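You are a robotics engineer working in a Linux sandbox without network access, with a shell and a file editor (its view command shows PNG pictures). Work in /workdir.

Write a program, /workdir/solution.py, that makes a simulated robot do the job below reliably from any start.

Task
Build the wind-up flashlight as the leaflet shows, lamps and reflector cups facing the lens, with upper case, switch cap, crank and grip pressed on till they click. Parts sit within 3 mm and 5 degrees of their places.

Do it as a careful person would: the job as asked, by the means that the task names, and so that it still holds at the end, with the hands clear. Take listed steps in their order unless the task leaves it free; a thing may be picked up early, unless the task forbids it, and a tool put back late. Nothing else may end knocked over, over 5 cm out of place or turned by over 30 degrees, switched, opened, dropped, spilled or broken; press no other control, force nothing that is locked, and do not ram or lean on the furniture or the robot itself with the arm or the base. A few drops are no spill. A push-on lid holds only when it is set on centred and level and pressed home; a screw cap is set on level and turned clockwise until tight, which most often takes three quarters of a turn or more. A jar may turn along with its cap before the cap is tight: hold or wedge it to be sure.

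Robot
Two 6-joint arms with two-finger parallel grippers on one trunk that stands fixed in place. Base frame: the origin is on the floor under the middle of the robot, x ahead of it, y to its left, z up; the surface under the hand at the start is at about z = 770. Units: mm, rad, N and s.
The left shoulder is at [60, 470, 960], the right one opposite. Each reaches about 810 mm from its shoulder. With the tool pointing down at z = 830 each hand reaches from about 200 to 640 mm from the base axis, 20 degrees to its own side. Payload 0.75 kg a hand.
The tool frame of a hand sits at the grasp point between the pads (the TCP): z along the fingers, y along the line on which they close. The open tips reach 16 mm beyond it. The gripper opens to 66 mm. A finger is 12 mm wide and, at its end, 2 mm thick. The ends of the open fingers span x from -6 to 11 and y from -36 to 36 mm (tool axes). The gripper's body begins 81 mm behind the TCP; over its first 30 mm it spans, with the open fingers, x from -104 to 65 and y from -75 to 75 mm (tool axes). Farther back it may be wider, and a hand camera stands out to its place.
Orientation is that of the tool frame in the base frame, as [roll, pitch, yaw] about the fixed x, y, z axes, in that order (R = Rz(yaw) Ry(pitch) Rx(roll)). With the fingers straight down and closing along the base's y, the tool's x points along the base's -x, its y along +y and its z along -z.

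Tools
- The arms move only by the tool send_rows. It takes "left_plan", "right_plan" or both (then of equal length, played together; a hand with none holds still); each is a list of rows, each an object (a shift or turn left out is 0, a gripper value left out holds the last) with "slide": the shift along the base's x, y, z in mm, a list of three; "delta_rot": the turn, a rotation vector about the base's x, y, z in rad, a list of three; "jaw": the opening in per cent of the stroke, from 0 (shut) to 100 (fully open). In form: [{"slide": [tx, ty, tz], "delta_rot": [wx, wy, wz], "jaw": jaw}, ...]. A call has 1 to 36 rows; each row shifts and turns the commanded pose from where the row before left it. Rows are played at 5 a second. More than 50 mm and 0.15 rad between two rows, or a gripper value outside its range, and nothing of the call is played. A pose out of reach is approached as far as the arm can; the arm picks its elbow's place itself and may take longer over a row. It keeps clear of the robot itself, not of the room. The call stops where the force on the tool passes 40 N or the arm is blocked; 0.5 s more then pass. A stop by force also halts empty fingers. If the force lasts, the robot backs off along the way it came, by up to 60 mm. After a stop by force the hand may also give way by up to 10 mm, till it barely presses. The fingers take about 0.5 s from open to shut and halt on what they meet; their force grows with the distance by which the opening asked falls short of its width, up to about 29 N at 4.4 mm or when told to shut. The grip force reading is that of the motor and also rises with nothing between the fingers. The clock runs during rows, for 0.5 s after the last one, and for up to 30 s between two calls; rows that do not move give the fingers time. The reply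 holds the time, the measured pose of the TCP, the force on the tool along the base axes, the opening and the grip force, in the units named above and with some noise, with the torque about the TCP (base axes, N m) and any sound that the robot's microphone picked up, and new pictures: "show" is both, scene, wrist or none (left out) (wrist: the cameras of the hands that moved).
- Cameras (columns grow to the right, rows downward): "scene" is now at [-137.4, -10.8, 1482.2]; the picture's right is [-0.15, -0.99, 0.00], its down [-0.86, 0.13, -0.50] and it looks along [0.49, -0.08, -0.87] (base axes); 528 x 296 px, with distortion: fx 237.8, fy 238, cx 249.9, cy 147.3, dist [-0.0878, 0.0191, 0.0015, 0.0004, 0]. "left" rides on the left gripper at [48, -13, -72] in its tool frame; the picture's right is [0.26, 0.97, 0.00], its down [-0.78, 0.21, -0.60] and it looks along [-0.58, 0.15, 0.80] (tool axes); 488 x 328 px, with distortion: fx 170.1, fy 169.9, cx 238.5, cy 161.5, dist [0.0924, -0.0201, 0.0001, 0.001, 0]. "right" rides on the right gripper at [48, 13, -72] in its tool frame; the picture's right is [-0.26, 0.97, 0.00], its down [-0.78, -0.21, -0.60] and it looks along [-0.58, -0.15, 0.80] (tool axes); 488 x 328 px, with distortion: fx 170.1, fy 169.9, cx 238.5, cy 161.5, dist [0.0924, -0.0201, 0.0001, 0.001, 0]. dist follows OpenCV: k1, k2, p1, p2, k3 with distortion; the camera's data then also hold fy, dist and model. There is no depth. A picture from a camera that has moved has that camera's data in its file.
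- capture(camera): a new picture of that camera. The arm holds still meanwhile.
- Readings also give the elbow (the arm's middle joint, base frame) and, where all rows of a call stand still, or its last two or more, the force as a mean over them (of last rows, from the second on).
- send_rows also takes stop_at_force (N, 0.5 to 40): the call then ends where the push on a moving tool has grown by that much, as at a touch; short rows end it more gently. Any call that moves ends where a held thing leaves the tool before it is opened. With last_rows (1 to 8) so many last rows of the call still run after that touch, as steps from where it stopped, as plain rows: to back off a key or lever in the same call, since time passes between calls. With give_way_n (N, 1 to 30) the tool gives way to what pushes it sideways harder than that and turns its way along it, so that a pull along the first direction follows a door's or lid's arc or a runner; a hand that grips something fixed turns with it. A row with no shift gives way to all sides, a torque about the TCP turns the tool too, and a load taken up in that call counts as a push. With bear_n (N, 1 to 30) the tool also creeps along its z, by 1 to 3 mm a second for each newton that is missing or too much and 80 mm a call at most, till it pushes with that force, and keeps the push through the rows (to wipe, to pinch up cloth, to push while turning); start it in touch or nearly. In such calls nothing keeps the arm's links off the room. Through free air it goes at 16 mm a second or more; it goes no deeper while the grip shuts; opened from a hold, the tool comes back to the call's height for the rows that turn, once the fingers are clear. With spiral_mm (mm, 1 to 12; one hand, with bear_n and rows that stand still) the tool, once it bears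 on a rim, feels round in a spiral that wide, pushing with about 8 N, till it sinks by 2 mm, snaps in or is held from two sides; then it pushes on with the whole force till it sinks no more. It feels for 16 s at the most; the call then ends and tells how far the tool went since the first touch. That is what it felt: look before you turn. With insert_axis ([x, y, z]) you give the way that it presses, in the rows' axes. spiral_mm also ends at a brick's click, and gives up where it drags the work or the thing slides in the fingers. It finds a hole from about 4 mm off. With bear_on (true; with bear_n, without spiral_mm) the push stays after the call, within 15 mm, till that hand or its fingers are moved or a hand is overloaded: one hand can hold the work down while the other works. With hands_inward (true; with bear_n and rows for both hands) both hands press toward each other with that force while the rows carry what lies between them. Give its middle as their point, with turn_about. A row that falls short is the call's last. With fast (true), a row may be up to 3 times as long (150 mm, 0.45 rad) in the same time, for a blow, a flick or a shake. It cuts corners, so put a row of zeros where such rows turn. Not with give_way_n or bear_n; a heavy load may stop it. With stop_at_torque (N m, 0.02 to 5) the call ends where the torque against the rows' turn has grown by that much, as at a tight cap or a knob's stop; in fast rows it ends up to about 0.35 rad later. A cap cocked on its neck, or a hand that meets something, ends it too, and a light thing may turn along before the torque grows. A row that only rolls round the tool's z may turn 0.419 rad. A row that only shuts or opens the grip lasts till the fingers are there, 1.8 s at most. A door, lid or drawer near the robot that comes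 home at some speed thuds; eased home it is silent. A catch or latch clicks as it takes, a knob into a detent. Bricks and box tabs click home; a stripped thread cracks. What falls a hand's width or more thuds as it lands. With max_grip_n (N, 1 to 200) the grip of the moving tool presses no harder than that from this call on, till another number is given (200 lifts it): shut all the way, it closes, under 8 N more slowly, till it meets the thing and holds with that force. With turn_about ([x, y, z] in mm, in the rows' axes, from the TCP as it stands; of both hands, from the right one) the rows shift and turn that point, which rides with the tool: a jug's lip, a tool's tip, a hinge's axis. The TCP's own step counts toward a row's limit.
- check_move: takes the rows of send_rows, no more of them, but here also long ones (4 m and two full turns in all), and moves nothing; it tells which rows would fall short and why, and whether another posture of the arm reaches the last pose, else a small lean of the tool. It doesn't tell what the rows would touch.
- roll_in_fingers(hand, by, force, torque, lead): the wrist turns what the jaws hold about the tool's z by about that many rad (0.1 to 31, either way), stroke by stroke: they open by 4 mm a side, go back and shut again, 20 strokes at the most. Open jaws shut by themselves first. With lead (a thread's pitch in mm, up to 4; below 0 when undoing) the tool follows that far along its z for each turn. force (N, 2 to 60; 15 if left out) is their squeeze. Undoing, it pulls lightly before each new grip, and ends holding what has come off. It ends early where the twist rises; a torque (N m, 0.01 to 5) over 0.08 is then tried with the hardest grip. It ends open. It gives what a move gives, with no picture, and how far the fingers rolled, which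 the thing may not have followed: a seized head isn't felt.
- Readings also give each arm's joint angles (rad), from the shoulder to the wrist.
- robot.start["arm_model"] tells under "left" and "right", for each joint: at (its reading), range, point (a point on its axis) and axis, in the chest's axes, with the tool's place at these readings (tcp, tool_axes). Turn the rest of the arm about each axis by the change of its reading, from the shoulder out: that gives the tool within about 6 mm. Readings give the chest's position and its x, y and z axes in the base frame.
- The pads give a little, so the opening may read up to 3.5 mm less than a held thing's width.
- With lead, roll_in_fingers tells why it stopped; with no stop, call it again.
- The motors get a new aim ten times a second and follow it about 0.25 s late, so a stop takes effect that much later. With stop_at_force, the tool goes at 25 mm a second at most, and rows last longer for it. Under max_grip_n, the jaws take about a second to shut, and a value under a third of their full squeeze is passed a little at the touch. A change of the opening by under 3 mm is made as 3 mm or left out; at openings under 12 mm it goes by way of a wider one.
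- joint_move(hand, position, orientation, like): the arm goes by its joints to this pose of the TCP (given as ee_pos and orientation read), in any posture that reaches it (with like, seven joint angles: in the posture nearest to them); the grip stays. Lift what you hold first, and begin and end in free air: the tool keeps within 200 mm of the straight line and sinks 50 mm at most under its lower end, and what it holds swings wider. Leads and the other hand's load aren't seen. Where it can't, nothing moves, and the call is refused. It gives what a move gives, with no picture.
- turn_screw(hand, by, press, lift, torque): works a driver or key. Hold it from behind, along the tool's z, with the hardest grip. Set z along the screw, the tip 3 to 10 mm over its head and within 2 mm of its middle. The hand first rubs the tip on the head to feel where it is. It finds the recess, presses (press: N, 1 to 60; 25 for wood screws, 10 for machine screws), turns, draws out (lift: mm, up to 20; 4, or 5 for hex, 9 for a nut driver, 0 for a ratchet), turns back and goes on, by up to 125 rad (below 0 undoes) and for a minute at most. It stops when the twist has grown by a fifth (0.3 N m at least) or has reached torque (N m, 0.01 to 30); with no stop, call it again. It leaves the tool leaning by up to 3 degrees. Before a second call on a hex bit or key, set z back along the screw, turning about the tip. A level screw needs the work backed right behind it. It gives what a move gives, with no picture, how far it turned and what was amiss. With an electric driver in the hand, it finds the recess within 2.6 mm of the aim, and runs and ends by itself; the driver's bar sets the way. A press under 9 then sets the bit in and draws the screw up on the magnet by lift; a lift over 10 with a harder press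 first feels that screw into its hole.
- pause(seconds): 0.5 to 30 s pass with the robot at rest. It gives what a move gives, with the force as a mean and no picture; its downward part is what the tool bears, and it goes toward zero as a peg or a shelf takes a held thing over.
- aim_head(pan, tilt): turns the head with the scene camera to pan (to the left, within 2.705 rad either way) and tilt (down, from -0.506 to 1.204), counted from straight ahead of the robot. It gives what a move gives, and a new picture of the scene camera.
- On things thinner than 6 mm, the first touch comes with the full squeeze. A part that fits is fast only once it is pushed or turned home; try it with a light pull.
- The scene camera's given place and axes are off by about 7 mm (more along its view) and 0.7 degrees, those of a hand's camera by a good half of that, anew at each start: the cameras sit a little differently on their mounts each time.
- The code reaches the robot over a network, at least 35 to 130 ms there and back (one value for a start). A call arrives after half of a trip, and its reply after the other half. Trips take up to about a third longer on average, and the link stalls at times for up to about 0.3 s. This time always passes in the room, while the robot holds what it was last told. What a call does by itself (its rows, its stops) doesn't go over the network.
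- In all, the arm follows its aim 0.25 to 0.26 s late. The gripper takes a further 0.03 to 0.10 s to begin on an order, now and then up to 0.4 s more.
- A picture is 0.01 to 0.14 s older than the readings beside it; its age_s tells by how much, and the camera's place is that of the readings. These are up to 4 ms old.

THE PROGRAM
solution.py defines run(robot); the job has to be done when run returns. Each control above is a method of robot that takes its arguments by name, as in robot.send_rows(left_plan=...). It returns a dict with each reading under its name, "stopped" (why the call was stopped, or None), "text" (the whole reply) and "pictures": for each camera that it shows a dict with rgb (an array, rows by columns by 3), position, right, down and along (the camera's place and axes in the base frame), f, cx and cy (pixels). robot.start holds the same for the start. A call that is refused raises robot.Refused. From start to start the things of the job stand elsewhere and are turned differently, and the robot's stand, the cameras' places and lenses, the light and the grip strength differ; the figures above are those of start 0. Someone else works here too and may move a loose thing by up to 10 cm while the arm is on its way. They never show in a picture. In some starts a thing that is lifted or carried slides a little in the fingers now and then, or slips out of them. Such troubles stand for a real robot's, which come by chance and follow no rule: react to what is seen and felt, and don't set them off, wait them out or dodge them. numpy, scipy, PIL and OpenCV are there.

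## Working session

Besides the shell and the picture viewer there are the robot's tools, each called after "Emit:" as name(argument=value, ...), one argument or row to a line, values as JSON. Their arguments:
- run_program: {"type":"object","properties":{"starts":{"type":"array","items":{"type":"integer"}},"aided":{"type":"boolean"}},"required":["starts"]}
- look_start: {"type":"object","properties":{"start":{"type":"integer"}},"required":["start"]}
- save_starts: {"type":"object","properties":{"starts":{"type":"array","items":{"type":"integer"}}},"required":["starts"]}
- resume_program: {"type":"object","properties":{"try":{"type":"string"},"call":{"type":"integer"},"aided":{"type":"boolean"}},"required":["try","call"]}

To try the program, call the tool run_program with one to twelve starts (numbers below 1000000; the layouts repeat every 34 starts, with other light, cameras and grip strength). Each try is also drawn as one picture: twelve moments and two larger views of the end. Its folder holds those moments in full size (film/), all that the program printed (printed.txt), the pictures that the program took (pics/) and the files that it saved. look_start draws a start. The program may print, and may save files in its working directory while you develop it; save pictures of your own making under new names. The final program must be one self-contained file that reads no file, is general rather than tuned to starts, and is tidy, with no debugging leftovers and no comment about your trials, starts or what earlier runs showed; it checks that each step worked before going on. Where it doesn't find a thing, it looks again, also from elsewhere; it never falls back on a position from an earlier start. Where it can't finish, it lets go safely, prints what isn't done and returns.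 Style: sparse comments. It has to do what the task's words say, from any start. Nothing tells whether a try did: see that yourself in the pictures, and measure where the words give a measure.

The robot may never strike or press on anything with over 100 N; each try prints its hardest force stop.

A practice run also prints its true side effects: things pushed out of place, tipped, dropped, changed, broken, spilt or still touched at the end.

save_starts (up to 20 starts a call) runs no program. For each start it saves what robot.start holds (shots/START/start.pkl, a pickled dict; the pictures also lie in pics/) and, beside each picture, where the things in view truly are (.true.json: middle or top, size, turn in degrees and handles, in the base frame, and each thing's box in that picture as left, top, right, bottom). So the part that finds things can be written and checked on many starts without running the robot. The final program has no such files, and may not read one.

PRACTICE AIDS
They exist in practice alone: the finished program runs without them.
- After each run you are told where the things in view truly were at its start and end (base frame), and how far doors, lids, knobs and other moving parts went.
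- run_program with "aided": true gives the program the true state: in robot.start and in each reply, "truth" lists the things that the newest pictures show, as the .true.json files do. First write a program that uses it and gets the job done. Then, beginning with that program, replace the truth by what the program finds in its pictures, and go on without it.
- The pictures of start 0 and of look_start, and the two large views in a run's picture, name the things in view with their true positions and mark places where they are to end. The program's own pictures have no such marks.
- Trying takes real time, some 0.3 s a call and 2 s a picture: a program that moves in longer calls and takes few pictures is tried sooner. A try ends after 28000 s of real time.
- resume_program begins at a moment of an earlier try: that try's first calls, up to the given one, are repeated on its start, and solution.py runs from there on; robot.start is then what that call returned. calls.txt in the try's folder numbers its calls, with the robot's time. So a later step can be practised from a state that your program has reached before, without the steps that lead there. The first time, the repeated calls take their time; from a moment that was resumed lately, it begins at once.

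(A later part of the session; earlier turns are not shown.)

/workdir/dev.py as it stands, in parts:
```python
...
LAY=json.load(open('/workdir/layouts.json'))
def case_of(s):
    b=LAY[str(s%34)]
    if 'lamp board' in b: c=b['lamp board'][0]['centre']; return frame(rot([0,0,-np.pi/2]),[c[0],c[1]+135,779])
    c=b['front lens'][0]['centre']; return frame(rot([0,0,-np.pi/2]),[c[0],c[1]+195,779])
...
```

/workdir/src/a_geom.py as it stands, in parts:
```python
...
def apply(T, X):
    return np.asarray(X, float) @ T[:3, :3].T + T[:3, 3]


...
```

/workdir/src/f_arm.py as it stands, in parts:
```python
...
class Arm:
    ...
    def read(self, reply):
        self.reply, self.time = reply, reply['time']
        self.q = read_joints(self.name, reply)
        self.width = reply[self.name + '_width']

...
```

```bash
cd /workdir; cat xp.py pm.py dev.py solution.py
```

```text
# experiment helpers (development only)
import glob,pickle,sys,time
sys.path.insert(0,'/workdir')
from dev import *
BENCH=Shape(fixtures()+lower_case(),3.0); TOP=Shape([box((-900,900),(-300,600),(-40,-MAT_THICK),TABLE)],1000)
def tool(yaw,lean=0,az=0): return rot(np.array([np.sin(az),-np.cos(az),0])*lean)@rot(EZ*yaw)@DOWN
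def ok(a,T,lim=585):
    q,far=a.calibration.rough_joints(T); return far<lim and (q>LOWEST+.05).all() and (q<HIGHEST-.05).all()
def park(a): a.travel(frame(tool(0),[300,-430*a.side,1000]),900)
def bench_fit(a,pic,q,width,B,others=(),tries=4):
    T,S=a.calibration.expect(q,B[:3,3]); v=a.view(pic,q,width)
    f=hunt([v],BENCH,B,np.linalg.inv(S),[(TOP,B)]+list(others),tries)
    T2=B@inv(f.T)@T
    if f.score>.15: a.calibration.learn(q,B[:3,3],T2,np.linalg.inv(f.info))
    v.pose=T2@a.mount; v.score=f.score; v.jump=gap(T2,T)
    return v
def eye(a,target,dist,yaws=(0,),mount=None,off=12):
    best=None
    C=frame(np.array([[.26*-a.side,.97,0],[-.78,-.21*a.side,-.6],[-.58,-.15*a.side,.8]]).T,[45,13*a.side,-71])
    ray=unit(rot(EY*-(36+off)*DEG)@EZ+[0,-.15*a.side,0]); P=C[:3,3]+dist*ray
    for lean in np.arange(0,50,5)*DEG:
      for yaw in yaws:
        az=np.arctan2(target[1]+470*a.side,target[0]-60)
        R=rot(np.array([np.sin(az),-np.cos(az),0])*lean)@rot(EZ*yaw)@rot(EY*25*DEG)@DOWN; T=frame(R,target-R@P)
        if ok(a,T): return T
def boot(robot,hands=('left','right')):
    A={h:Arm(robot,h) for h in('left','right')}
    tr={t['name']:t for t in robot.start.get('truth',[])}
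    for a in A.values(): park(a)
    global LAYOUT
    LAYOUT=min(LAY,key=lambda k:sum(min([norm(np.array(t['centre'])-u['centre']) for u in LAY[k].get(n,[])]+[99]) for n,t in tr.items())); B=case_of(int(LAYOUT)); robot.layout=LAY[LAYOUT]
    for h in hands:
        a=A[h]; S=[]
        for dx,dy,yaw,d in((-40,30,0,200),(-40,30,50,170),(-40,30,-50,170),(-20,0,100,150),(-100,150,0,200)):
            T=eye(a,B[:3,3]+[dx,-dy*a.side,0],d,[yaw*DEG*a.side])
            if T is None: continue
            a.travel(T,860); S.append((a.shot(),a.q))
        sc=a.find_fingers(*zip(*S)); a.calibration.doubt[18:21,18:21]=np.eye(3)
        print(h,'fingers %.2f'%sc,['%.2f'%bench_fit(a,p,q,65.9,B,tries=24 if k==0 else 8).score for k,(p,q) in enumerate(S)],a.calibration.error[:6]*1e3)
        if h!=hands[-1]: park(a)
    return A,B
def spy(a,log):
    f=a.slack.follow
    def g(ordered,moved,seconds,noise,free):
        e=dict(ordered=ordered,moved=moved,seconds=seconds,lead=a.slack.lead.mean(1),band=a.slack.band.mean(1),q=a.q,r={k:v for k,v in a.reply.items() if k.startswith(a.name)},tag=getattr(a,'tag',''))
        log.append(e); f(ordered,moved,seconds,noise,free)
    a.slack.follow=g
import pm
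SEAT={'dynamo':(-52,0,3.2),'storage cell':(34.1,15.2,3.2),'cell2':(34.1,-15.2,3.2),'small gear':(-32,0,17.1),'middle gear':(-8,0,21.8),'drive gear':(18.1,0,26.3),
'lamp board':(50.3,0,3.2),'triple reflector':(60.8,0,3.2),'front lens':(71.25,0,3.2),'upper case':(0,0,19.4),'switch cap':(52,0,39),'winding crank':(18.1,0,39.5),'crank grip':(-34.4,0,53.2)}
IMS=[]
def snap(v,items,label,w=130):
    IMS.append(overlay(v,items,None,(w,w),300/w,label)); sheet(IMS[-30:],6,'ov.png')
def look(a):
    p=a.shot(); return a.view(p,a.q,a.width),p
def say(a,tag):
    r=a.reply; t=r['text']; extra=[l for l in t.split('\n') if not l.startswith(('left_','right_','time','chest','head','truth'))]
    print(tag,'w %.1f'%a.width,'F',r[a.name+'_contact_force'],r['stopped'],' | '.join(extra)[:300])
def pick(a,B,name,T0,G,opening,others,info=None,**kw):
    """G: tool pose in the part frame"""
    sh=pm.shape(name); info=spread([3,3,1],1.5) if info is None else info; T=T0; V=[]
    a.travel(shift(z=60)@T@G,860,jaw=opening)
    for z in(35,12):
        a.line(shift(z=z)@T@G); v,_=look(a); V.append(v); f=hunt(V,sh,T,info,others,prior=T0); T=f.T
    snap(v,[(sh,T)],name+' %.2f'%f.score); print(name,'seen at',gap(T,T0)*U,'%.2f'%f.score)
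    O=np.zeros(3); p=(T@G)[:3,3]
    for z in(6,3,0): a.step(O,p+EZ*z)
    a.settle(O,p,.5); H=inv(a.pose)@T; a.grip(0,free=False,**kw); say(a,'shut')
    H[1,3]-=apply(H,apply(G,[0,0,12])*0+np.array([0,0,0]))[1]*0
    a.line(shift(z=50)@a.pose); return H
def inhand(a,B,name,H,others,info=None):
    sh=pm.shape(name); p=a.shot(); v=bench_fit(a,p,a.q,a.width,B,[(sh,a.pose@H)]+others[2:]); T=v.pose@inv(a.mount)
    f=hunt([v],sh,T@H,spread([1,1,.5],1.5) if info is None else info,others); H2=inv(T)@f.T
    print('  in hand',gap(f.T,T@H)*U,'%.2f'%f.score,'sig',f.sigma[:3],'bench %.2f'%v.score,v.jump[:3]); snap(v,[(sh,f.T),(BENCH,B)],name+' %.2f'%f.score); return H2
# parametric part models for calibration
from dev import *
ALONG_X=np.array([EY,EZ,EX]).T
def dynamo(p): return [rod(p.r,(0,p.h),STEEL),rod(p.r2,(p.h,p.H),BRASS)]
def cell(p): return [rod(p.r,(0,p.H),GREEN)]
def gear(st):
    return lambda p:[rod(p.r,(0,p.h),st,bore=p.b),rod(p.r2,(p.h,p.H),st,bore=p.b if st!=RED else 0)]
def board(p): return [box((-p.t,p.t),(-p.w,p.w),(0,p.H),GREEN)]+[box((p.t,p.t+.2),(y*p.y-p.a,y*p.y+p.a),(p.z-p.a,p.z+p.a),YELLOW) for y in(-1,0,1)]
def lens(p): return [box((-p.t,p.t),(-p.w,p.w),(0,p.H),GLASS)]
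def refl(p): return [box((-p.t,p.t),(-p.w,p.w),(0,p.H),STEEL)]+[rod(r,(s*p.t,s*(p.t+.05)),HOLE,(y*p.y,p.z),axes=ALONG_X) for y in(-1,0,1) for s,r in((-1,p.r),(1,p.r2))]
def upper(p): return [box((-p.X,p.X),(-p.Y,p.Y),(p.h-p.t,p.h),BLACK),box((-p.X,3-p.X),(-p.Y,p.Y),(0,p.h-1),BLACK)]+[box((-p.X,p.X),(s*p.Y,s*(p.Y-3)),(0,p.h-1),BLACK) for s in(-1,1)]+[rod(p.r,(p.h,p.h+.05),HOLE,(p.x,0)),rod(p.r2,(p.h,p.H),STEEL,(p.x2,0))]
def cap(p): return [rod(p.r,(0,p.h),CYAN,bore=p.b),rod(p.r2,(p.h,p.H),CYAN)]
def crank(p): return [rod(p.r,(0,p.h),GREY,bore=p.b),rod(p.r,(p.h-2,p.h),GREY),box((-p.L,-6),(-p.w,p.w),(p.z,p.z2),GREY),rod(p.r2,(p.z2,p.H),STEEL,(-p.x,0))]
def grip(p): return [rod(p.r,(0,p.h),BLACK,bore=p.b),rod(p.r2,(p.h,p.H),BLACK)]
M={'dynamo':(dynamo,dict(r=12,h=13,r2=4.3,H=24)),'storage cell':(cell,dict(r=7.5,H=21)),
'small gear':(gear(WHITE),dict(r=15.8,h=3.3,r2=5.8,H=18,b=1.6)),'middle gear':(gear(YELLOW),dict(r=17.8,h=3.3,r2=5.8,H=14,b=1.6)),'drive gear':(gear(RED),dict(r=19.6,h=3.3,r2=4.5,H=25.5,b=1.6)),
'lamp board':(board,dict(t=1.5,w=24,H=31,y=15,a=3.3,z=15.5)),'front lens':(lens,dict(t=1.5,w=24,H=31)),'triple reflector':(refl,dict(t=6,w=24,H=31,y=15,z=15.5,r=2.9,r2=7)),
'upper case':(upper,dict(X=75,Y=28,h=19.2,t=3,r=6.25,x=18,x2=52,r2=2,H=25.5)),'switch cap':(cap,dict(r=7,h=8.5,r2=6.9,H=9,b=2.3)),
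'winding crank':(crank,dict(r=8.8,h=14.4,b=4.9,L=57.6,w=4.3,z=7.8,z2=13.4,r2=2,H=22,x=52.5)),'crank grip':(grip,dict(r=7.3,h=15.7,r2=5.8,H=18,b=2.3))}
def shape(n,step=1.5): return Shape(M[n][0](obj(M[n][1])),step)
def middle(n):
    P=shape(n).points; return (P.min(0)+P.max(0))/2
import glob,pickle,sys,time
for _f in sorted(glob.glob('/workdir/src/*.py')):
    exec(compile(open(_f).read(),_f,'exec'))
np.set_printoptions(suppress=True,linewidth=200,precision=2)
def sheet(ims,cols,out='/workdir/v/a.png'):
    H=max(i.shape[0] for i in ims); W=max(i.shape[1] for i in ims)
    o=np.zeros((H*((len(ims)+cols-1)//cols),W*min(cols,len(ims)),3),np.uint8)
    for k,i in enumerate(ims): o[k//cols*H:k//cols*H+i.shape[0],k%cols*W:k%cols*W+i.shape[1]]=i
    cv2.imwrite(out,o[...,::-1])
def overlay(view,items,centre=None,size=(120,120),s=3,label='',others=(),gamma=1.0,flip=True):
    """items: list of (shape,T)"""
    outs=[Outline(view,sh,T,[b for k,b in enumerate(items) if k!=i]+list(others)) for i,(sh,T) in enumerate(items)]
    if centre is None:
        uv=outs[0].uv; centre=(uv.min(0)+uv.max(0))/2 if len(uv) else view.c
    x0=np.array(centre)-np.array(size)/2
    g=np.stack(np.meshgrid(np.arange(int(size[0]*s)),np.arange(int(size[1]*s))),-1)/s+x0
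    im=(255*(np.clip(view.sample(g),0,255)/255)**gamma).astype(np.uint8)
    for k,o in enumerate(outs):
        for u,b in zip(o.uv,o.border):
            p=np.rint((u-x0)*s).astype(int)
            if 0<=p[0]<im.shape[1] and 0<=p[1]<im.shape[0]:
                im[p[1]:p[1]+(1 if s<4 else 2),p[0]:p[0]+(1 if s<4 else 2)]=[(0,255,0) if b else (0,255,255),(255,0,255),(255,255,0),(255,255,255)][k%4]
    im=im[::-1,::-1].copy() if flip else im
    cv2.putText(im,label,(3,13),0,0.45,(255,255,255),1)
    return im
def bundle(make,P,items,rounds=((4,1),(3,1),(2,1),(1.5,1),(1.5,1)),fixed=(),sig=3.0,step=1.5137,verbose=True,crease=0.5):
    """items: list of dict(views,T,info,[prior],[others],[kw]); make(p,**kw)->pieces. Refines P and each T"""
    names=[k for k in P if k not in fixed]; P=dict(P); P0=dict(P)
    def mk(P,kw): return Shape(make(type('o',(),P),**kw),step)
    for it in items: it.setdefault('prior',it['T'])
    for reach,_ in rounds:
        cache={}; blocks=[]
        for it in items:
            T=it['T']; rows=[]
            for v in it['views']:
                kw=getattr(v,'kw',it.get('kw',{})); key=repr(kw)
                if key not in cache:
                    sh=mk(P,kw); alt=[]
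                    for k in names:
                        for e in (1e-3,-1e-3):
                            a=mk({**P,k:P[k]+e},kw)
                            if len(a.edges(EZ*100+EX*100)[0])==len(sh.edges(EZ*100+EX*100)[0]): break
                        alt.append((a,e))
                    cache[key]=sh,alt
                sh,alt=cache[key]
                o=Outline(v,sh,T,it.get('others',()))
                if 'keep' in it: o.only(it['keep'](o))
                if len(o.uv)<4: continue
                uv,J=edge_rows(o,T); off,st=o.search(uv,reach)
                eye=inv(inv(v.pose)@T)[:3,3]
                Jp=np.array([((a.edges(eye)[0][o.index]-o.X)@T[:3,:3].T*J[:,:3]).sum(1)/e for a,e in alt]).T.reshape(len(J),len(names))
                rows.append((J,Jp,off,st*np.where(o.border,1,crease)*np.minimum(o.length,1.5)))
            blocks.append([np.concatenate(z) for z in zip(*rows)] if rows else None)
        xp=np.zeros(len(names)); xs=[np.zeros(6) for _ in items]
        for width in np.array([1,.6,.4,.3,.25])*reach:
            H=np.eye(len(names))/sig**2; g=-np.array([P[k]-P0[k] for k in names])/sig**2; keep=[]
            for it,b,x in zip(items,blocks,xs):
                if b is None: keep.append(None); continue
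                J,Jp,off,w0=b; res=off-J@x-Jp@xp; w=w0/(1+(res/width)**2)**2/0.5**2
                A=it['info']+J.T@(w[:,None]*J); B=J.T@(w[:,None]*Jp); a=J.T@(w*off)-it['info']@gap(it['T'],it['prior'])
                Ai=np.linalg.inv(A); H+=Jp.T@(w[:,None]*Jp)-B.T@Ai@B; g+=Jp.T@(w*off)-B.T@Ai@a; keep.append((Ai,B,a))
                it['score']=(w0*np.exp(-.5*(res/.6)**2)).sum()/len(w0); it['rms']=np.sqrt((w*res**2).sum()/w.sum()); it['A']=A
            xp=np.linalg.solve(H,g); xs=[k[0]@(k[2]-k[1]@xp) if k else np.zeros(6) for k in keep]
        for it,x in zip(items,xs): it['T']=nudge(it['T'],x)
        for k,d in zip(names,xp): P[k]=float(P[k]+d)
    sd=np.sqrt(np.diag(np.linalg.inv(H)))
    if verbose: print(', '.join('%s=%.2f(%.2f)'%(k,P[k],s) for k,s in zip(names,sd))); print('score',np.array([it.get('score',0) for it in items]),'rms',np.mean([it.get('rms',0) for it in items]))
    return P
def tool_of(r,h): return frame(Rotation.from_euler('xyz',r[h+'_orientation']).as_matrix(),r[h+'_ee_pos'])
def obj(P): return type('o',(),P)
def mount_of(L,h,n=12):
    """camera pose in the true tool frame from the fingers"""
    E=[e for e in L if h in e['r'].get('pictures',{}) and e['r'][h+'_width']>64]
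    E=E[::max(1,len(E)//n)]; V=[]
    Cs=[inv(tool_of(e['r'],h))@View(e['r']['pictures'][h]).pose for e in E]
    C=nudge(Cs[0],np.mean([gap(c,Cs[0]) for c in Cs],0))
    for e in E:
        v=View(e['r']['pictures'][h]); v.pose=C; V.append(v)
    sh=Shape(fingers(65.9)[0:4])
    best=max((Fit(V[:3],sh,shift(0,0,z),spread(4,.5),reaches=(8,5,3,2),prior=np.eye(4)) for z in(-6,0,6)),key=lambda f:f.score)
    f=Fit(V,sh,best.T,spread(4,.5),reaches=(2,1.5),prior=np.eye(4))
    return inv(f.T)@C
def view_of(e,h,mount):
    v=View(e['r']['pictures'][h]); v.pose=tool_of(e['r'],h)@mount; v.bodies=[(Shape(fingers(e['r'][h+'_width'])),inv(mount))]; v.h_=h; v.e=e
    return v

import json
LAY=json.load(open('/workdir/layouts.json'))
def case_of(s):
    b=LAY[str(s%34)]
    if 'lamp board' in b: c=b['lamp board'][0]['centre']; return frame(rot([0,0,-np.pi/2]),[c[0],c[1]+135,779])
    c=b['front lens'][0]['centre']; return frame(rot([0,0,-np.pi/2]),[c[0],c[1]+195,779])
U=np.array([1,1,1,57.3,57.3,57.3])
import sys; sys.path.insert(0,'/workdir')
from xp import *
def run(robot):
    A,B=boot(robot,('left',)); a=A['left']; others=[(BENCH,B),(TOP,B)]
    for name,hz in(('small gear',8),):
        t=robot.layout[name][0]; T0=shift(*t['centre'][:2],t['foot_top_z'][0]); G=frame(tool(0),[0,0,hz+16-2])
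        H=pick(a,B,name,T0,G,30,others)
        S=B@shift(*SEAT[name]); S=shift(*S[:3,3]); pt=H[:3,3]
        a.travel(shift(z=45)@S@inv(H),870); H=inhand(a,B,name,H,others)
        for off in([0,0],[0,0],[.8,0],[0,.8],[-.8,0],[0,-.8],[1.6,0],[0,-1.6]):
            a.line(shift(z=12)@S@inv(H)); H=inhand(a,B,name,H,others); pt=H[:3,3]; g=S[:3,3]+[*off,0]
            a.settle(pt,g+EZ*9.5); out=[]
            for z in(8,6.5,5,3.5):
                a.step(pt,g+EZ*z,free=z>7); out.append((apply(a.pose,pt)-S[:3,3]).round(1).tolist())
            print(off,out); say(a,'')
            if out[-1][2]>5.5:
                t0=a.time; a.send(np.zeros((2,6)),free=False,bear_n=4,spiral_mm=3,insert_axis=[0,0,-1]); a.slack.forget(); say(a,'spiral'); print('   ->',apply(a.pose,pt)-S[:3,3],a.time-t0)
            a.slide([EZ*8]*3,free=False); a.slack.forget(); a.line(shift(z=25)@S@inv(H))
```

```bash
cd /workdir; cat t14.py; head -c 2500 runs/017_start0/printed.txt; cat tab.py; ls runs shots | head -80
```

```text
from dev import *
BENCH=Shape(fixtures()+lower_case(),3.0); TOP=Shape([box((-900,900),(-300,600),(-40,-MAT_THICK),TABLE)],1000)
def find_bench(pic):
    gains=white_balance(pic); v=View(pic,gains)
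    blue=cv2.morphologyEx((v.like(MAT)>0.4).astype(np.uint8),cv2.MORPH_OPEN,np.ones((3,3)))
    n,lab,st,_=cv2.connectedComponentsWithStats(blue); k=1+st[1:,4].argmax()
    hull=cv2.convexHull(np.argwhere(lab==k)[:,::-1]); inside=cv2.fillConvexPoly(np.zeros_like(blue),hull,1)
    n,lab,st,ce=cv2.connectedComponentsWithStats(((v.like(ORANGE)>0.4)&(inside>0)).astype(np.uint8)); k=1+st[1:,4].argmax()
    case=v.on_plane(ce[k],789); c,size,a=cv2.minAreaRect(v.on_plane(hull[:,0],779)[:,:2].astype(np.float32))
    yaw=(a+(90 if size[1]>size[0] else 0))*DEG
    if (case[:2]-c)@[-np.sin(yaw),np.cos(yaw)]<0: yaw+=np.pi
    T=frame(rot(EZ*yaw),[*case[:2],779])
    f=hunt([v],BENCH,T,spread([12,12,6],[.7,.7,3]),[(TOP,T)],8)
    return T,f
ims=[];ALL=[]
if len(sys.argv)>4: Calibration.SIGMA[21:]=float(sys.argv[4])
for s in map(int,sys.argv[1].split(',')):
    L=pickle.load(open(f'runs/009_start{s}/log.pkl','rb')); TC=case_of(s)
    T,f=find_bench([e for e in L if e['tag']=='scene'][0]['r']['pictures']['scene']); print('bench',gap(T,TC)*U,gap(f.T,TC)*U,'%.2f'%f.score)
    B=frame(rot(EZ*np.arctan2(f.T[1,0],f.T[0,0])),[*f.T[:2,3],779])
    for h in sys.argv[2].split(','):
        E=[e for e in L if h in e['r'].get('pictures',{}) and e['tag']=='survey']
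        P=[e['r']['pictures'][h] for e in E]
        G=[white_balance(p) for p in P]; g=np.median([x for x in G if x is not None],0)
        Cs=[inv(tool_of(e['r'],h))@View(p).pose for e,p in zip(E,P)]
        C=nudge(Cs[0],np.mean([gap(c,Cs[0]) for c in Cs],0))
        v=View({**P[0],'rgb':np.mean([p['rgb'] for p in P],0)},g); v.pose=C
        mount=inv(hunt([v],Shape(fingers(65.9)[0:4]),np.eye(4),spread(4,.6),tries=16).T)@C
        cal=Calibration(1 if h=='right' else -1); out=[]; t0=time.time()
        for e in [E[1],E[0]]+E[2:]+[e for e in L if h in e['r'].get('pictures',{}) and e['tag']=='case']:
            q=read_joints(h,e['r']); T,S=cal.expect(q,B[:3,3])
            v=View(e['r']['pictures'][h],g); v.pose=T@mount; v.bodies=[(Shape(fingers(65.9)),inv(mount))]
            f=hunt([v],BENCH,B,np.linalg.inv(S),[(TOP,B)],24 if cal.error[0]==0 else 4)
            T2=B@inv(f.T)@T; cal.learn(q,B[:3,3],T2,np.linalg.inv(f.info)); d=gap(f.T,B)
            if len(sys.argv)==4: print(len(out),q,'%.2f'%f.score,gap(T2,T)*U,f.sigma*U); ims.append(overlay(v,[(BENCH,f.T)],(244,130),(320,220),1.5,str(len(out))))
            if len(out)>6: ALL.append(gap(T2,T)*U)
            out.append('%.2f/%.1f/%.1f'%(f.score,norm(gap(T2,T)[:3]),np.sqrt(d@np.linalg.solve(S,d))))
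        print(s,h,' '.join(out),'t %.1f'%(time.time()-t0)); print('    ',cal.error[:6]*1e3,cal.error[12:18]*U,cal.error[18:21],(cal.error[21:].reshape(4,6)*1e3).round(0)[:,1:].tolist())
if ims: sheet(ims[6:],4)
print('rms',np.std(ALL,0))
left fingers 0.47 ['0.42', '0.48', '0.41', '0.36', '0.48'] [ 41.57  -1.64  10.4  -69.38 -57.2   27.32]
small gear seen at [ 2.9  -5.83  0.42 -0.1   0.35  0.  ] 0.47
shut w 9.4 F [-3.5, 0.1, 1.5] None left joints allow a turn about the tool's z of: [3.142, -2.793]
  in hand [0.3  0.12 0.07 0.16 0.09 0.  ] 0.34 sig [0.37 0.32 0.47] bench 0.39 [ 0.63  2.22 -0.28]
  in hand [0.11 0.06 0.03 0.1  0.03 0.  ] 0.34 sig [0.39 0.28 0.47] bench 0.43 [-0.06  0.45 -0.3 ]
[0, 0] [[-0.0, -0.8, 8.3], [0.1, -0.4, 7.4], [-0.6, 0.3, 5.0], [-0.1, 0.1, 4.0]]
 w 9.4 F [-1.4, 1.6, 2.0] None left joints allow a turn about the tool's z of: [3.665, -2.269]
  in hand [-0.06 -0.   -0.01  0.15  0.02  0.  ] 0.34 sig [0.39 0.28 0.48] bench 0.42 [-0.02 -0.07  0.08]
[0, 0] [[-0.1, -0.3, 8.3], [-0.1, -0.2, 6.0], [0.1, -0.1, 4.2], [-0.1, 0.1, 4.0]]
 w 9.4 F [0.8, -1.3, 2.1] None left joints allow a turn about the tool's z of: [3.665, -2.269]
  in hand [ 0.21 -0.01  0.03  0.11 -0.09  0.  ] 0.37 sig [0.36 0.3  0.47] bench 0.41 [-0.18 -0.21 -0.04]
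[0.8, 0] [[0.9, 0.4, 8.5], [0.7, 0.5, 7.4], [0.2, 0.6, 5.3], [-0.3, 0.9, 2.6]]
 w 9.4 F [-6.0, 6.2, 0.6] None left joints allow a turn about the tool's z of: [3.665, -2.269]
  in hand [-0.12  0.11 -0.03  0.13 -0.07  0.  ] 0.36 sig [0.39 0.26 0.48] bench 0.42 [0.28 0.15 0.05]
[0, 0.8] [[0.6, 0.3, 9.1], [0.1, 0.8, 6.8], [-0.2, 0.9, 4.3], [-0.2, 1.2, 2.6]]
 w 9.4 F [0.8, -0.7, 1.2] None left joints allow a turn about the tool's z of: [3.665, -2.269]
  in hand [ 0.15 -0.02 -0.    0.14 -0.22  0.  ] 0.35 sig [0.37 0.32 0.47] bench 0.37 [-0.29 -0.14 -0.23]
[-0.8, 0] [[-1.2, 0.1, 8.6], [-0.3, -0.2, 7.4], [-0.8, 0.5, 5.0], [-0.6, 0.3, 3.9]]
 w 9.4 F [-1.9, 1.7, 1.0] None left joints allow a turn about the tool's z of: [3.665, -2.269]
  in hand [-0.    0.03 -0.02  0.11 -0.12  0.  ] 0.34 sig [0.39 0.27 0.48] bench 0.40 [ 0.22 -0.11  0.02]
[0, -0.8] [[0.1, -1.0, 8.5], [0.4, -1.3, 8.4], [1.0, -1.8, 8.4], [1.1, -2.1, 8.4]]
 w 9.4 F [-7.0, 6.3, 10.5] None left joints allow a turn about the tool's z of: [3.665, -2.269]
spiral w 9.4 F [-4.3, 3.2, 0.5] stopped in row 2 (left hand): it sank and bears again, or is held from two sides; the commanded pose is now the measured one left joints allow a turn about the tool's z of: [3.665, -2.269] | the left tool went since the first touch: [0.4, 2.2, -7.9] | stopped in row 2 (left hand): it sank and bears again, or is held from two sides; the commanded pose is now the measured one
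   -> [ 1.2  -0.09  0.46] 8.100000000000009
  iimport json,glob,sys,collections
T=collections.defaultdict(list)
for s in sorted(int(x.split('/')[1]) for x in glob.glob('shots/*')):
    seen={}
    for c in ['scene','right','left']:
        for t in json.load(open(f'shots/{s}/pics/000_{c}.true.json'))['things']:
            seen[(t['name'],tuple(t.get('centre',t.get('top',[0]))))]=t
    for k,t in seen.items():
        T[t['name']].append((s,{a:b for a,b in t.items() if a not in('name','box')}))
for n,l in T.items():
    if len(sys.argv)>1 and n not in sys.argv[1:]: continue
    print('==',n,len(l))
    if len(sys.argv)>1:
        for s,t in l: print(s,*t.values())
    else: print(l[0])
runs:
002_start1
004_start0
005_start0
006_start0
007_start0
008_start10
008_start24
008_start29
008_start9
009_start10
009_start24
009_start29
009_start9
010_start12
010_start7
010_start8
011_start7
012_start0
013_start0
014_start0
015_start0
016_start0
017_start0

shots:
0
1
10
11
12
13
14
15
16
17
18
19
2
20
21
22
23
24
25
26
27
28
29
3
30
31
32
33
34
35
36
37
4
5
6
68
69
7
8
9
```

View /workdir/runs/017_start0/ov.png

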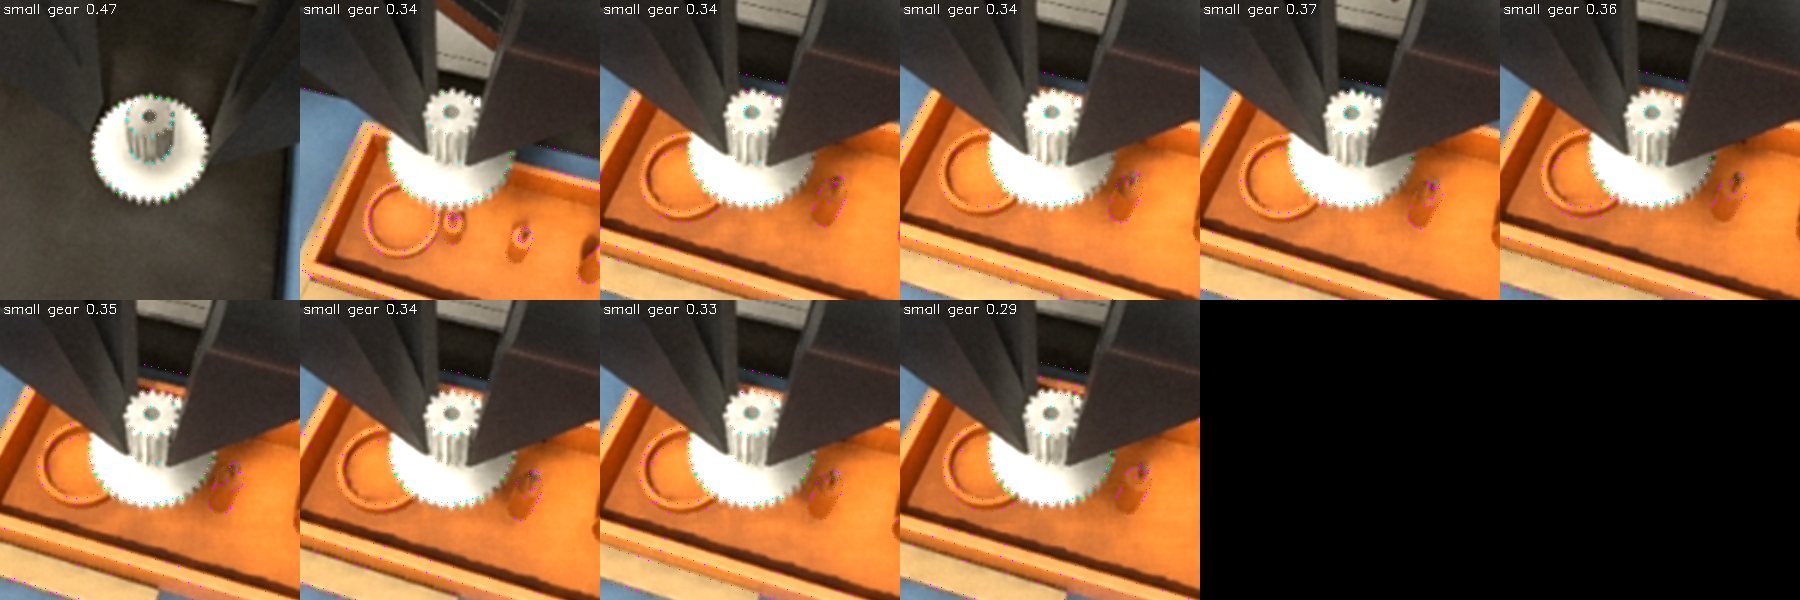

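View /workdir/start0/pics/000_scene.png

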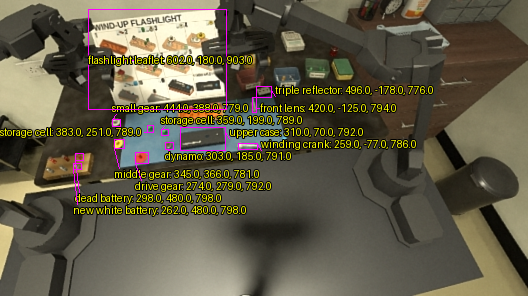

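```bash
cd /workdir
cat > t17.py <<'E'
from dev import *
import collections
D=collections.defaultdict(list)
for s,b in LAY.items():
    B=case_of(int(s))
    for n,l in b.items():
        for t in l:
            if 'centre' in t: D[n].append(np.r_[apply(inv(B),t['centre']),t['centre']])
for n,l in D.items():
    l=np.array(l); print('%-22s'%n,len(l),'bench',l.min(0)[:3].round(),l.max(0)[:3].round(),'world',l.min(0)[3:5],l.max(0)[3:5])
for n in ['storage cell','winding crank','crank grip','triple reflector','upper case']: print(n,LAY['0'].get(n)); 
print([ (s,t['centre'],t.get('size')) for s in LAY for t in LAY[s].get('winding crank',[]) if s in('9','12','24')])
print('grip on table',[s for s in LAY for t in LAY[s].get('crank grip',[]) if t['centre'][2]<783])
print({s:tuple(case_of(int(s))[:2,3].astype(int).tolist()) for s in LAY})
E
OMP_NUM_THREADS=1 python t17.py
```

```text
Traceback (most recent call last):
  File "/workdir/t17.py", line 5, in <module>
    B=case_of(int(s))
  File "/workdir/dev.py", line 92, in case_of
    c=b['front lens'][0]['centre']; return frame(rot([0,0,-np.pi/2]),[c[0],c[1]+195,779])
      ~^^^^^^^^^^^^^^
KeyError: 'front lens'
```

```bash
cd /workdir; python - <<'E'
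import re
s=open('t17.py').read()
s=s.replace("    B=case_of(int(s))\n","    if not('lamp board' in b or 'front lens' in b): print('nocase',s,list(b)); continue\n    B=case_of(int(s))\n").replace("for s in LAY})","for s in LAY if 'lamp board' in LAY[s] or 'front lens' in LAY[s]})")
open('t17.py','w').write(s)
E
OMP_NUM_THREADS=1 python t17.py
```

```text
nocase 7 ['dynamo', 'storage cell', 'small gear', 'middle gear', 'drive gear', 'triple reflector', 'upper case', 'winding crank', 'crank grip', 'new white battery', 'dead battery', 'assembly board', 'battery stand', 'lower case']
dynamo                 33 bench [-279. -181.    3.] [175.  65.  12.] world [ 252. -255.] [632. 331.]
storage cell           67 bench [-334. -185.   -2.] [18. 70. 10.] world [242. -48.] [590. 436.]
small gear             34 bench [-333.  -55.    0.] [-146.   39.    9.] world [365. 106.] [571. 388.]
middle gear            33 bench [-296. -174.    2.] [173.  67.   7.] world [ 265. -109.] [587. 366.]
drive gear             33 bench [-290. -176.    9.] [-119.   63.   13.] world [274.  61.] [554. 359.]
lamp board             33 bench [135.   0.  15.] [135.   0.  15.] world [ 420. -215.] [570. -15.]
triple reflector       34 bench [ -29. -167.   -3.] [305.  78.  15.] world [ 260. -373.] [634.  18.]
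front lens             33 bench [195.   0.  15.] [195.   0.  15.] world [ 420. -275.] [570. -75.]
upper case             33 bench [ -93. -162.   12.] [ 65. -88.  13.] world [ 296. -145.] [460. 130.]
switch cap             33 bench [  -5. -178.   -5.] [306.  64.   4.] world [ 242. -374.] [617.  42.]
winding crank          34 bench [ -17. -183.   -2.] [300.  75.   7.] world [ 259. -360.] [644. -63.]
crank grip             33 bench [  26. -181.   -2.] [301.  76.   7.] world [ 239. -342.] [546.  94.]
dead battery           15 bench [-455. -122.   19.] [-410. -122.   19.] world [298. 330.] [448. 575.]
new white battery      15 bench [-410. -158.   19.] [-410. -158.   19.] world [262. 330.] [412. 530.]
flashlight leaflet     7 bench [-117.  182.  124.] [-87. 206. 124.] world [602.  59.] [672. 180.]
assembly board         32 bench [ -0. -60.   0.] [  0. -60.   0.] world [360. -80.] [510.  70.]
lower case             27 bench [ 0.  0. 17.] [ 0.  0. 17.] world [420. -80.] [570.  70.]
flat battery box       8 bench [205. 138.  12.] [205. 138.  12.] world [ 558. -285.] [ 608. -135.]
test battery box       1 bench [350. 122.  12.] [350. 122.  12.] world [ 542. -430.] [ 542. -430.]
storage cell [{'name': 'storage cell', 'centre': [359.0, 199.0, 789.0], 'size': [15.0, 15.0, 21.0], 'yaw': 135.0, 'tilt': 0, 'foot_top_z': [779.0, 800.0], 'box': [188, 3, 200, 18]}, {'name': 'storage cell', 'centre': [383.0, 251.0, 789.0], 'size': [15.0, 15.0, 21.0], 'yaw': -106.0, 'tilt': 0, 'foot_top_z': [779.0, 800.0], 'box': [220, 35, 230, 49]}]
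winding crank [{'name': 'winding crank', 'centre': [259.0, -77.0, 786.0], 'size': [67.0, 18.0, 22.0], 'yaw': 79.0, 'tilt': 90, 'foot_top_z': [775.0, 798.0]}]
crank grip [{'name': 'crank grip', 'centre': [323.0, -48.0, 786.0], 'size': [15.0, 15.0, 18.0], 'yaw': 54.0, 'tilt': 90, 'foot_top_z': [779.0, 794.0]}]
triple reflector [{'name': 'triple reflector', 'centre': [496.0, -178.0, 776.0], 'size': [12.0, 48.0, 31.0], 'yaw': 14.0, 'tilt': 90, 'foot_top_z': [770.0, 782.0]}]
upper case [{'name': 'upper case', 'centre': [310.0, 70.0, 792.0], 'size': [150.0, 56.0, 26.0], 'yaw': -90.0, 'tilt': 0, 'foot_top_z': [779.0, 804.0]}]
[('9', [333.0, -169.0, 782.0], [67.0, 18.0, 22.0]), ('12', [644.0, -232.0, 779.0], [67.0, 18.0, 22.0]), ('24', [400.0, -280.0, 778.0], [67.0, 18.0, 22.0])]
grip on table ['1', '8', '9', '10', '11', '14', '17', '25', '32', '33']
{'0': (420, 70), '1': (470, 20), '2': (520, 20), '3': (470, 70), '4': (420, 20), '5': (420, -30), '6': (470, -80), '8': (570, 20), '9': (470, 120), '10': (520, -30), '11': (470, -30), '12': (570, -80), '13': (470, 70), '14': (520, -30), '15': (520, 70), '16': (470, -30), '17': (470, 70), '18': (470, -30), '19': (470, 70), '20': (470, -80), '21': (420, -80), '22': (470, -30), '23': (420, 20), '24': (420, 20), '25': (470, -80), '26': (420, -30), '27': (420, -30), '28': (520, -30), '29': (570, 70), '30': (420, 70), '31': (420, 70), '32': (520, -30), '33': (420, 70)}
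```

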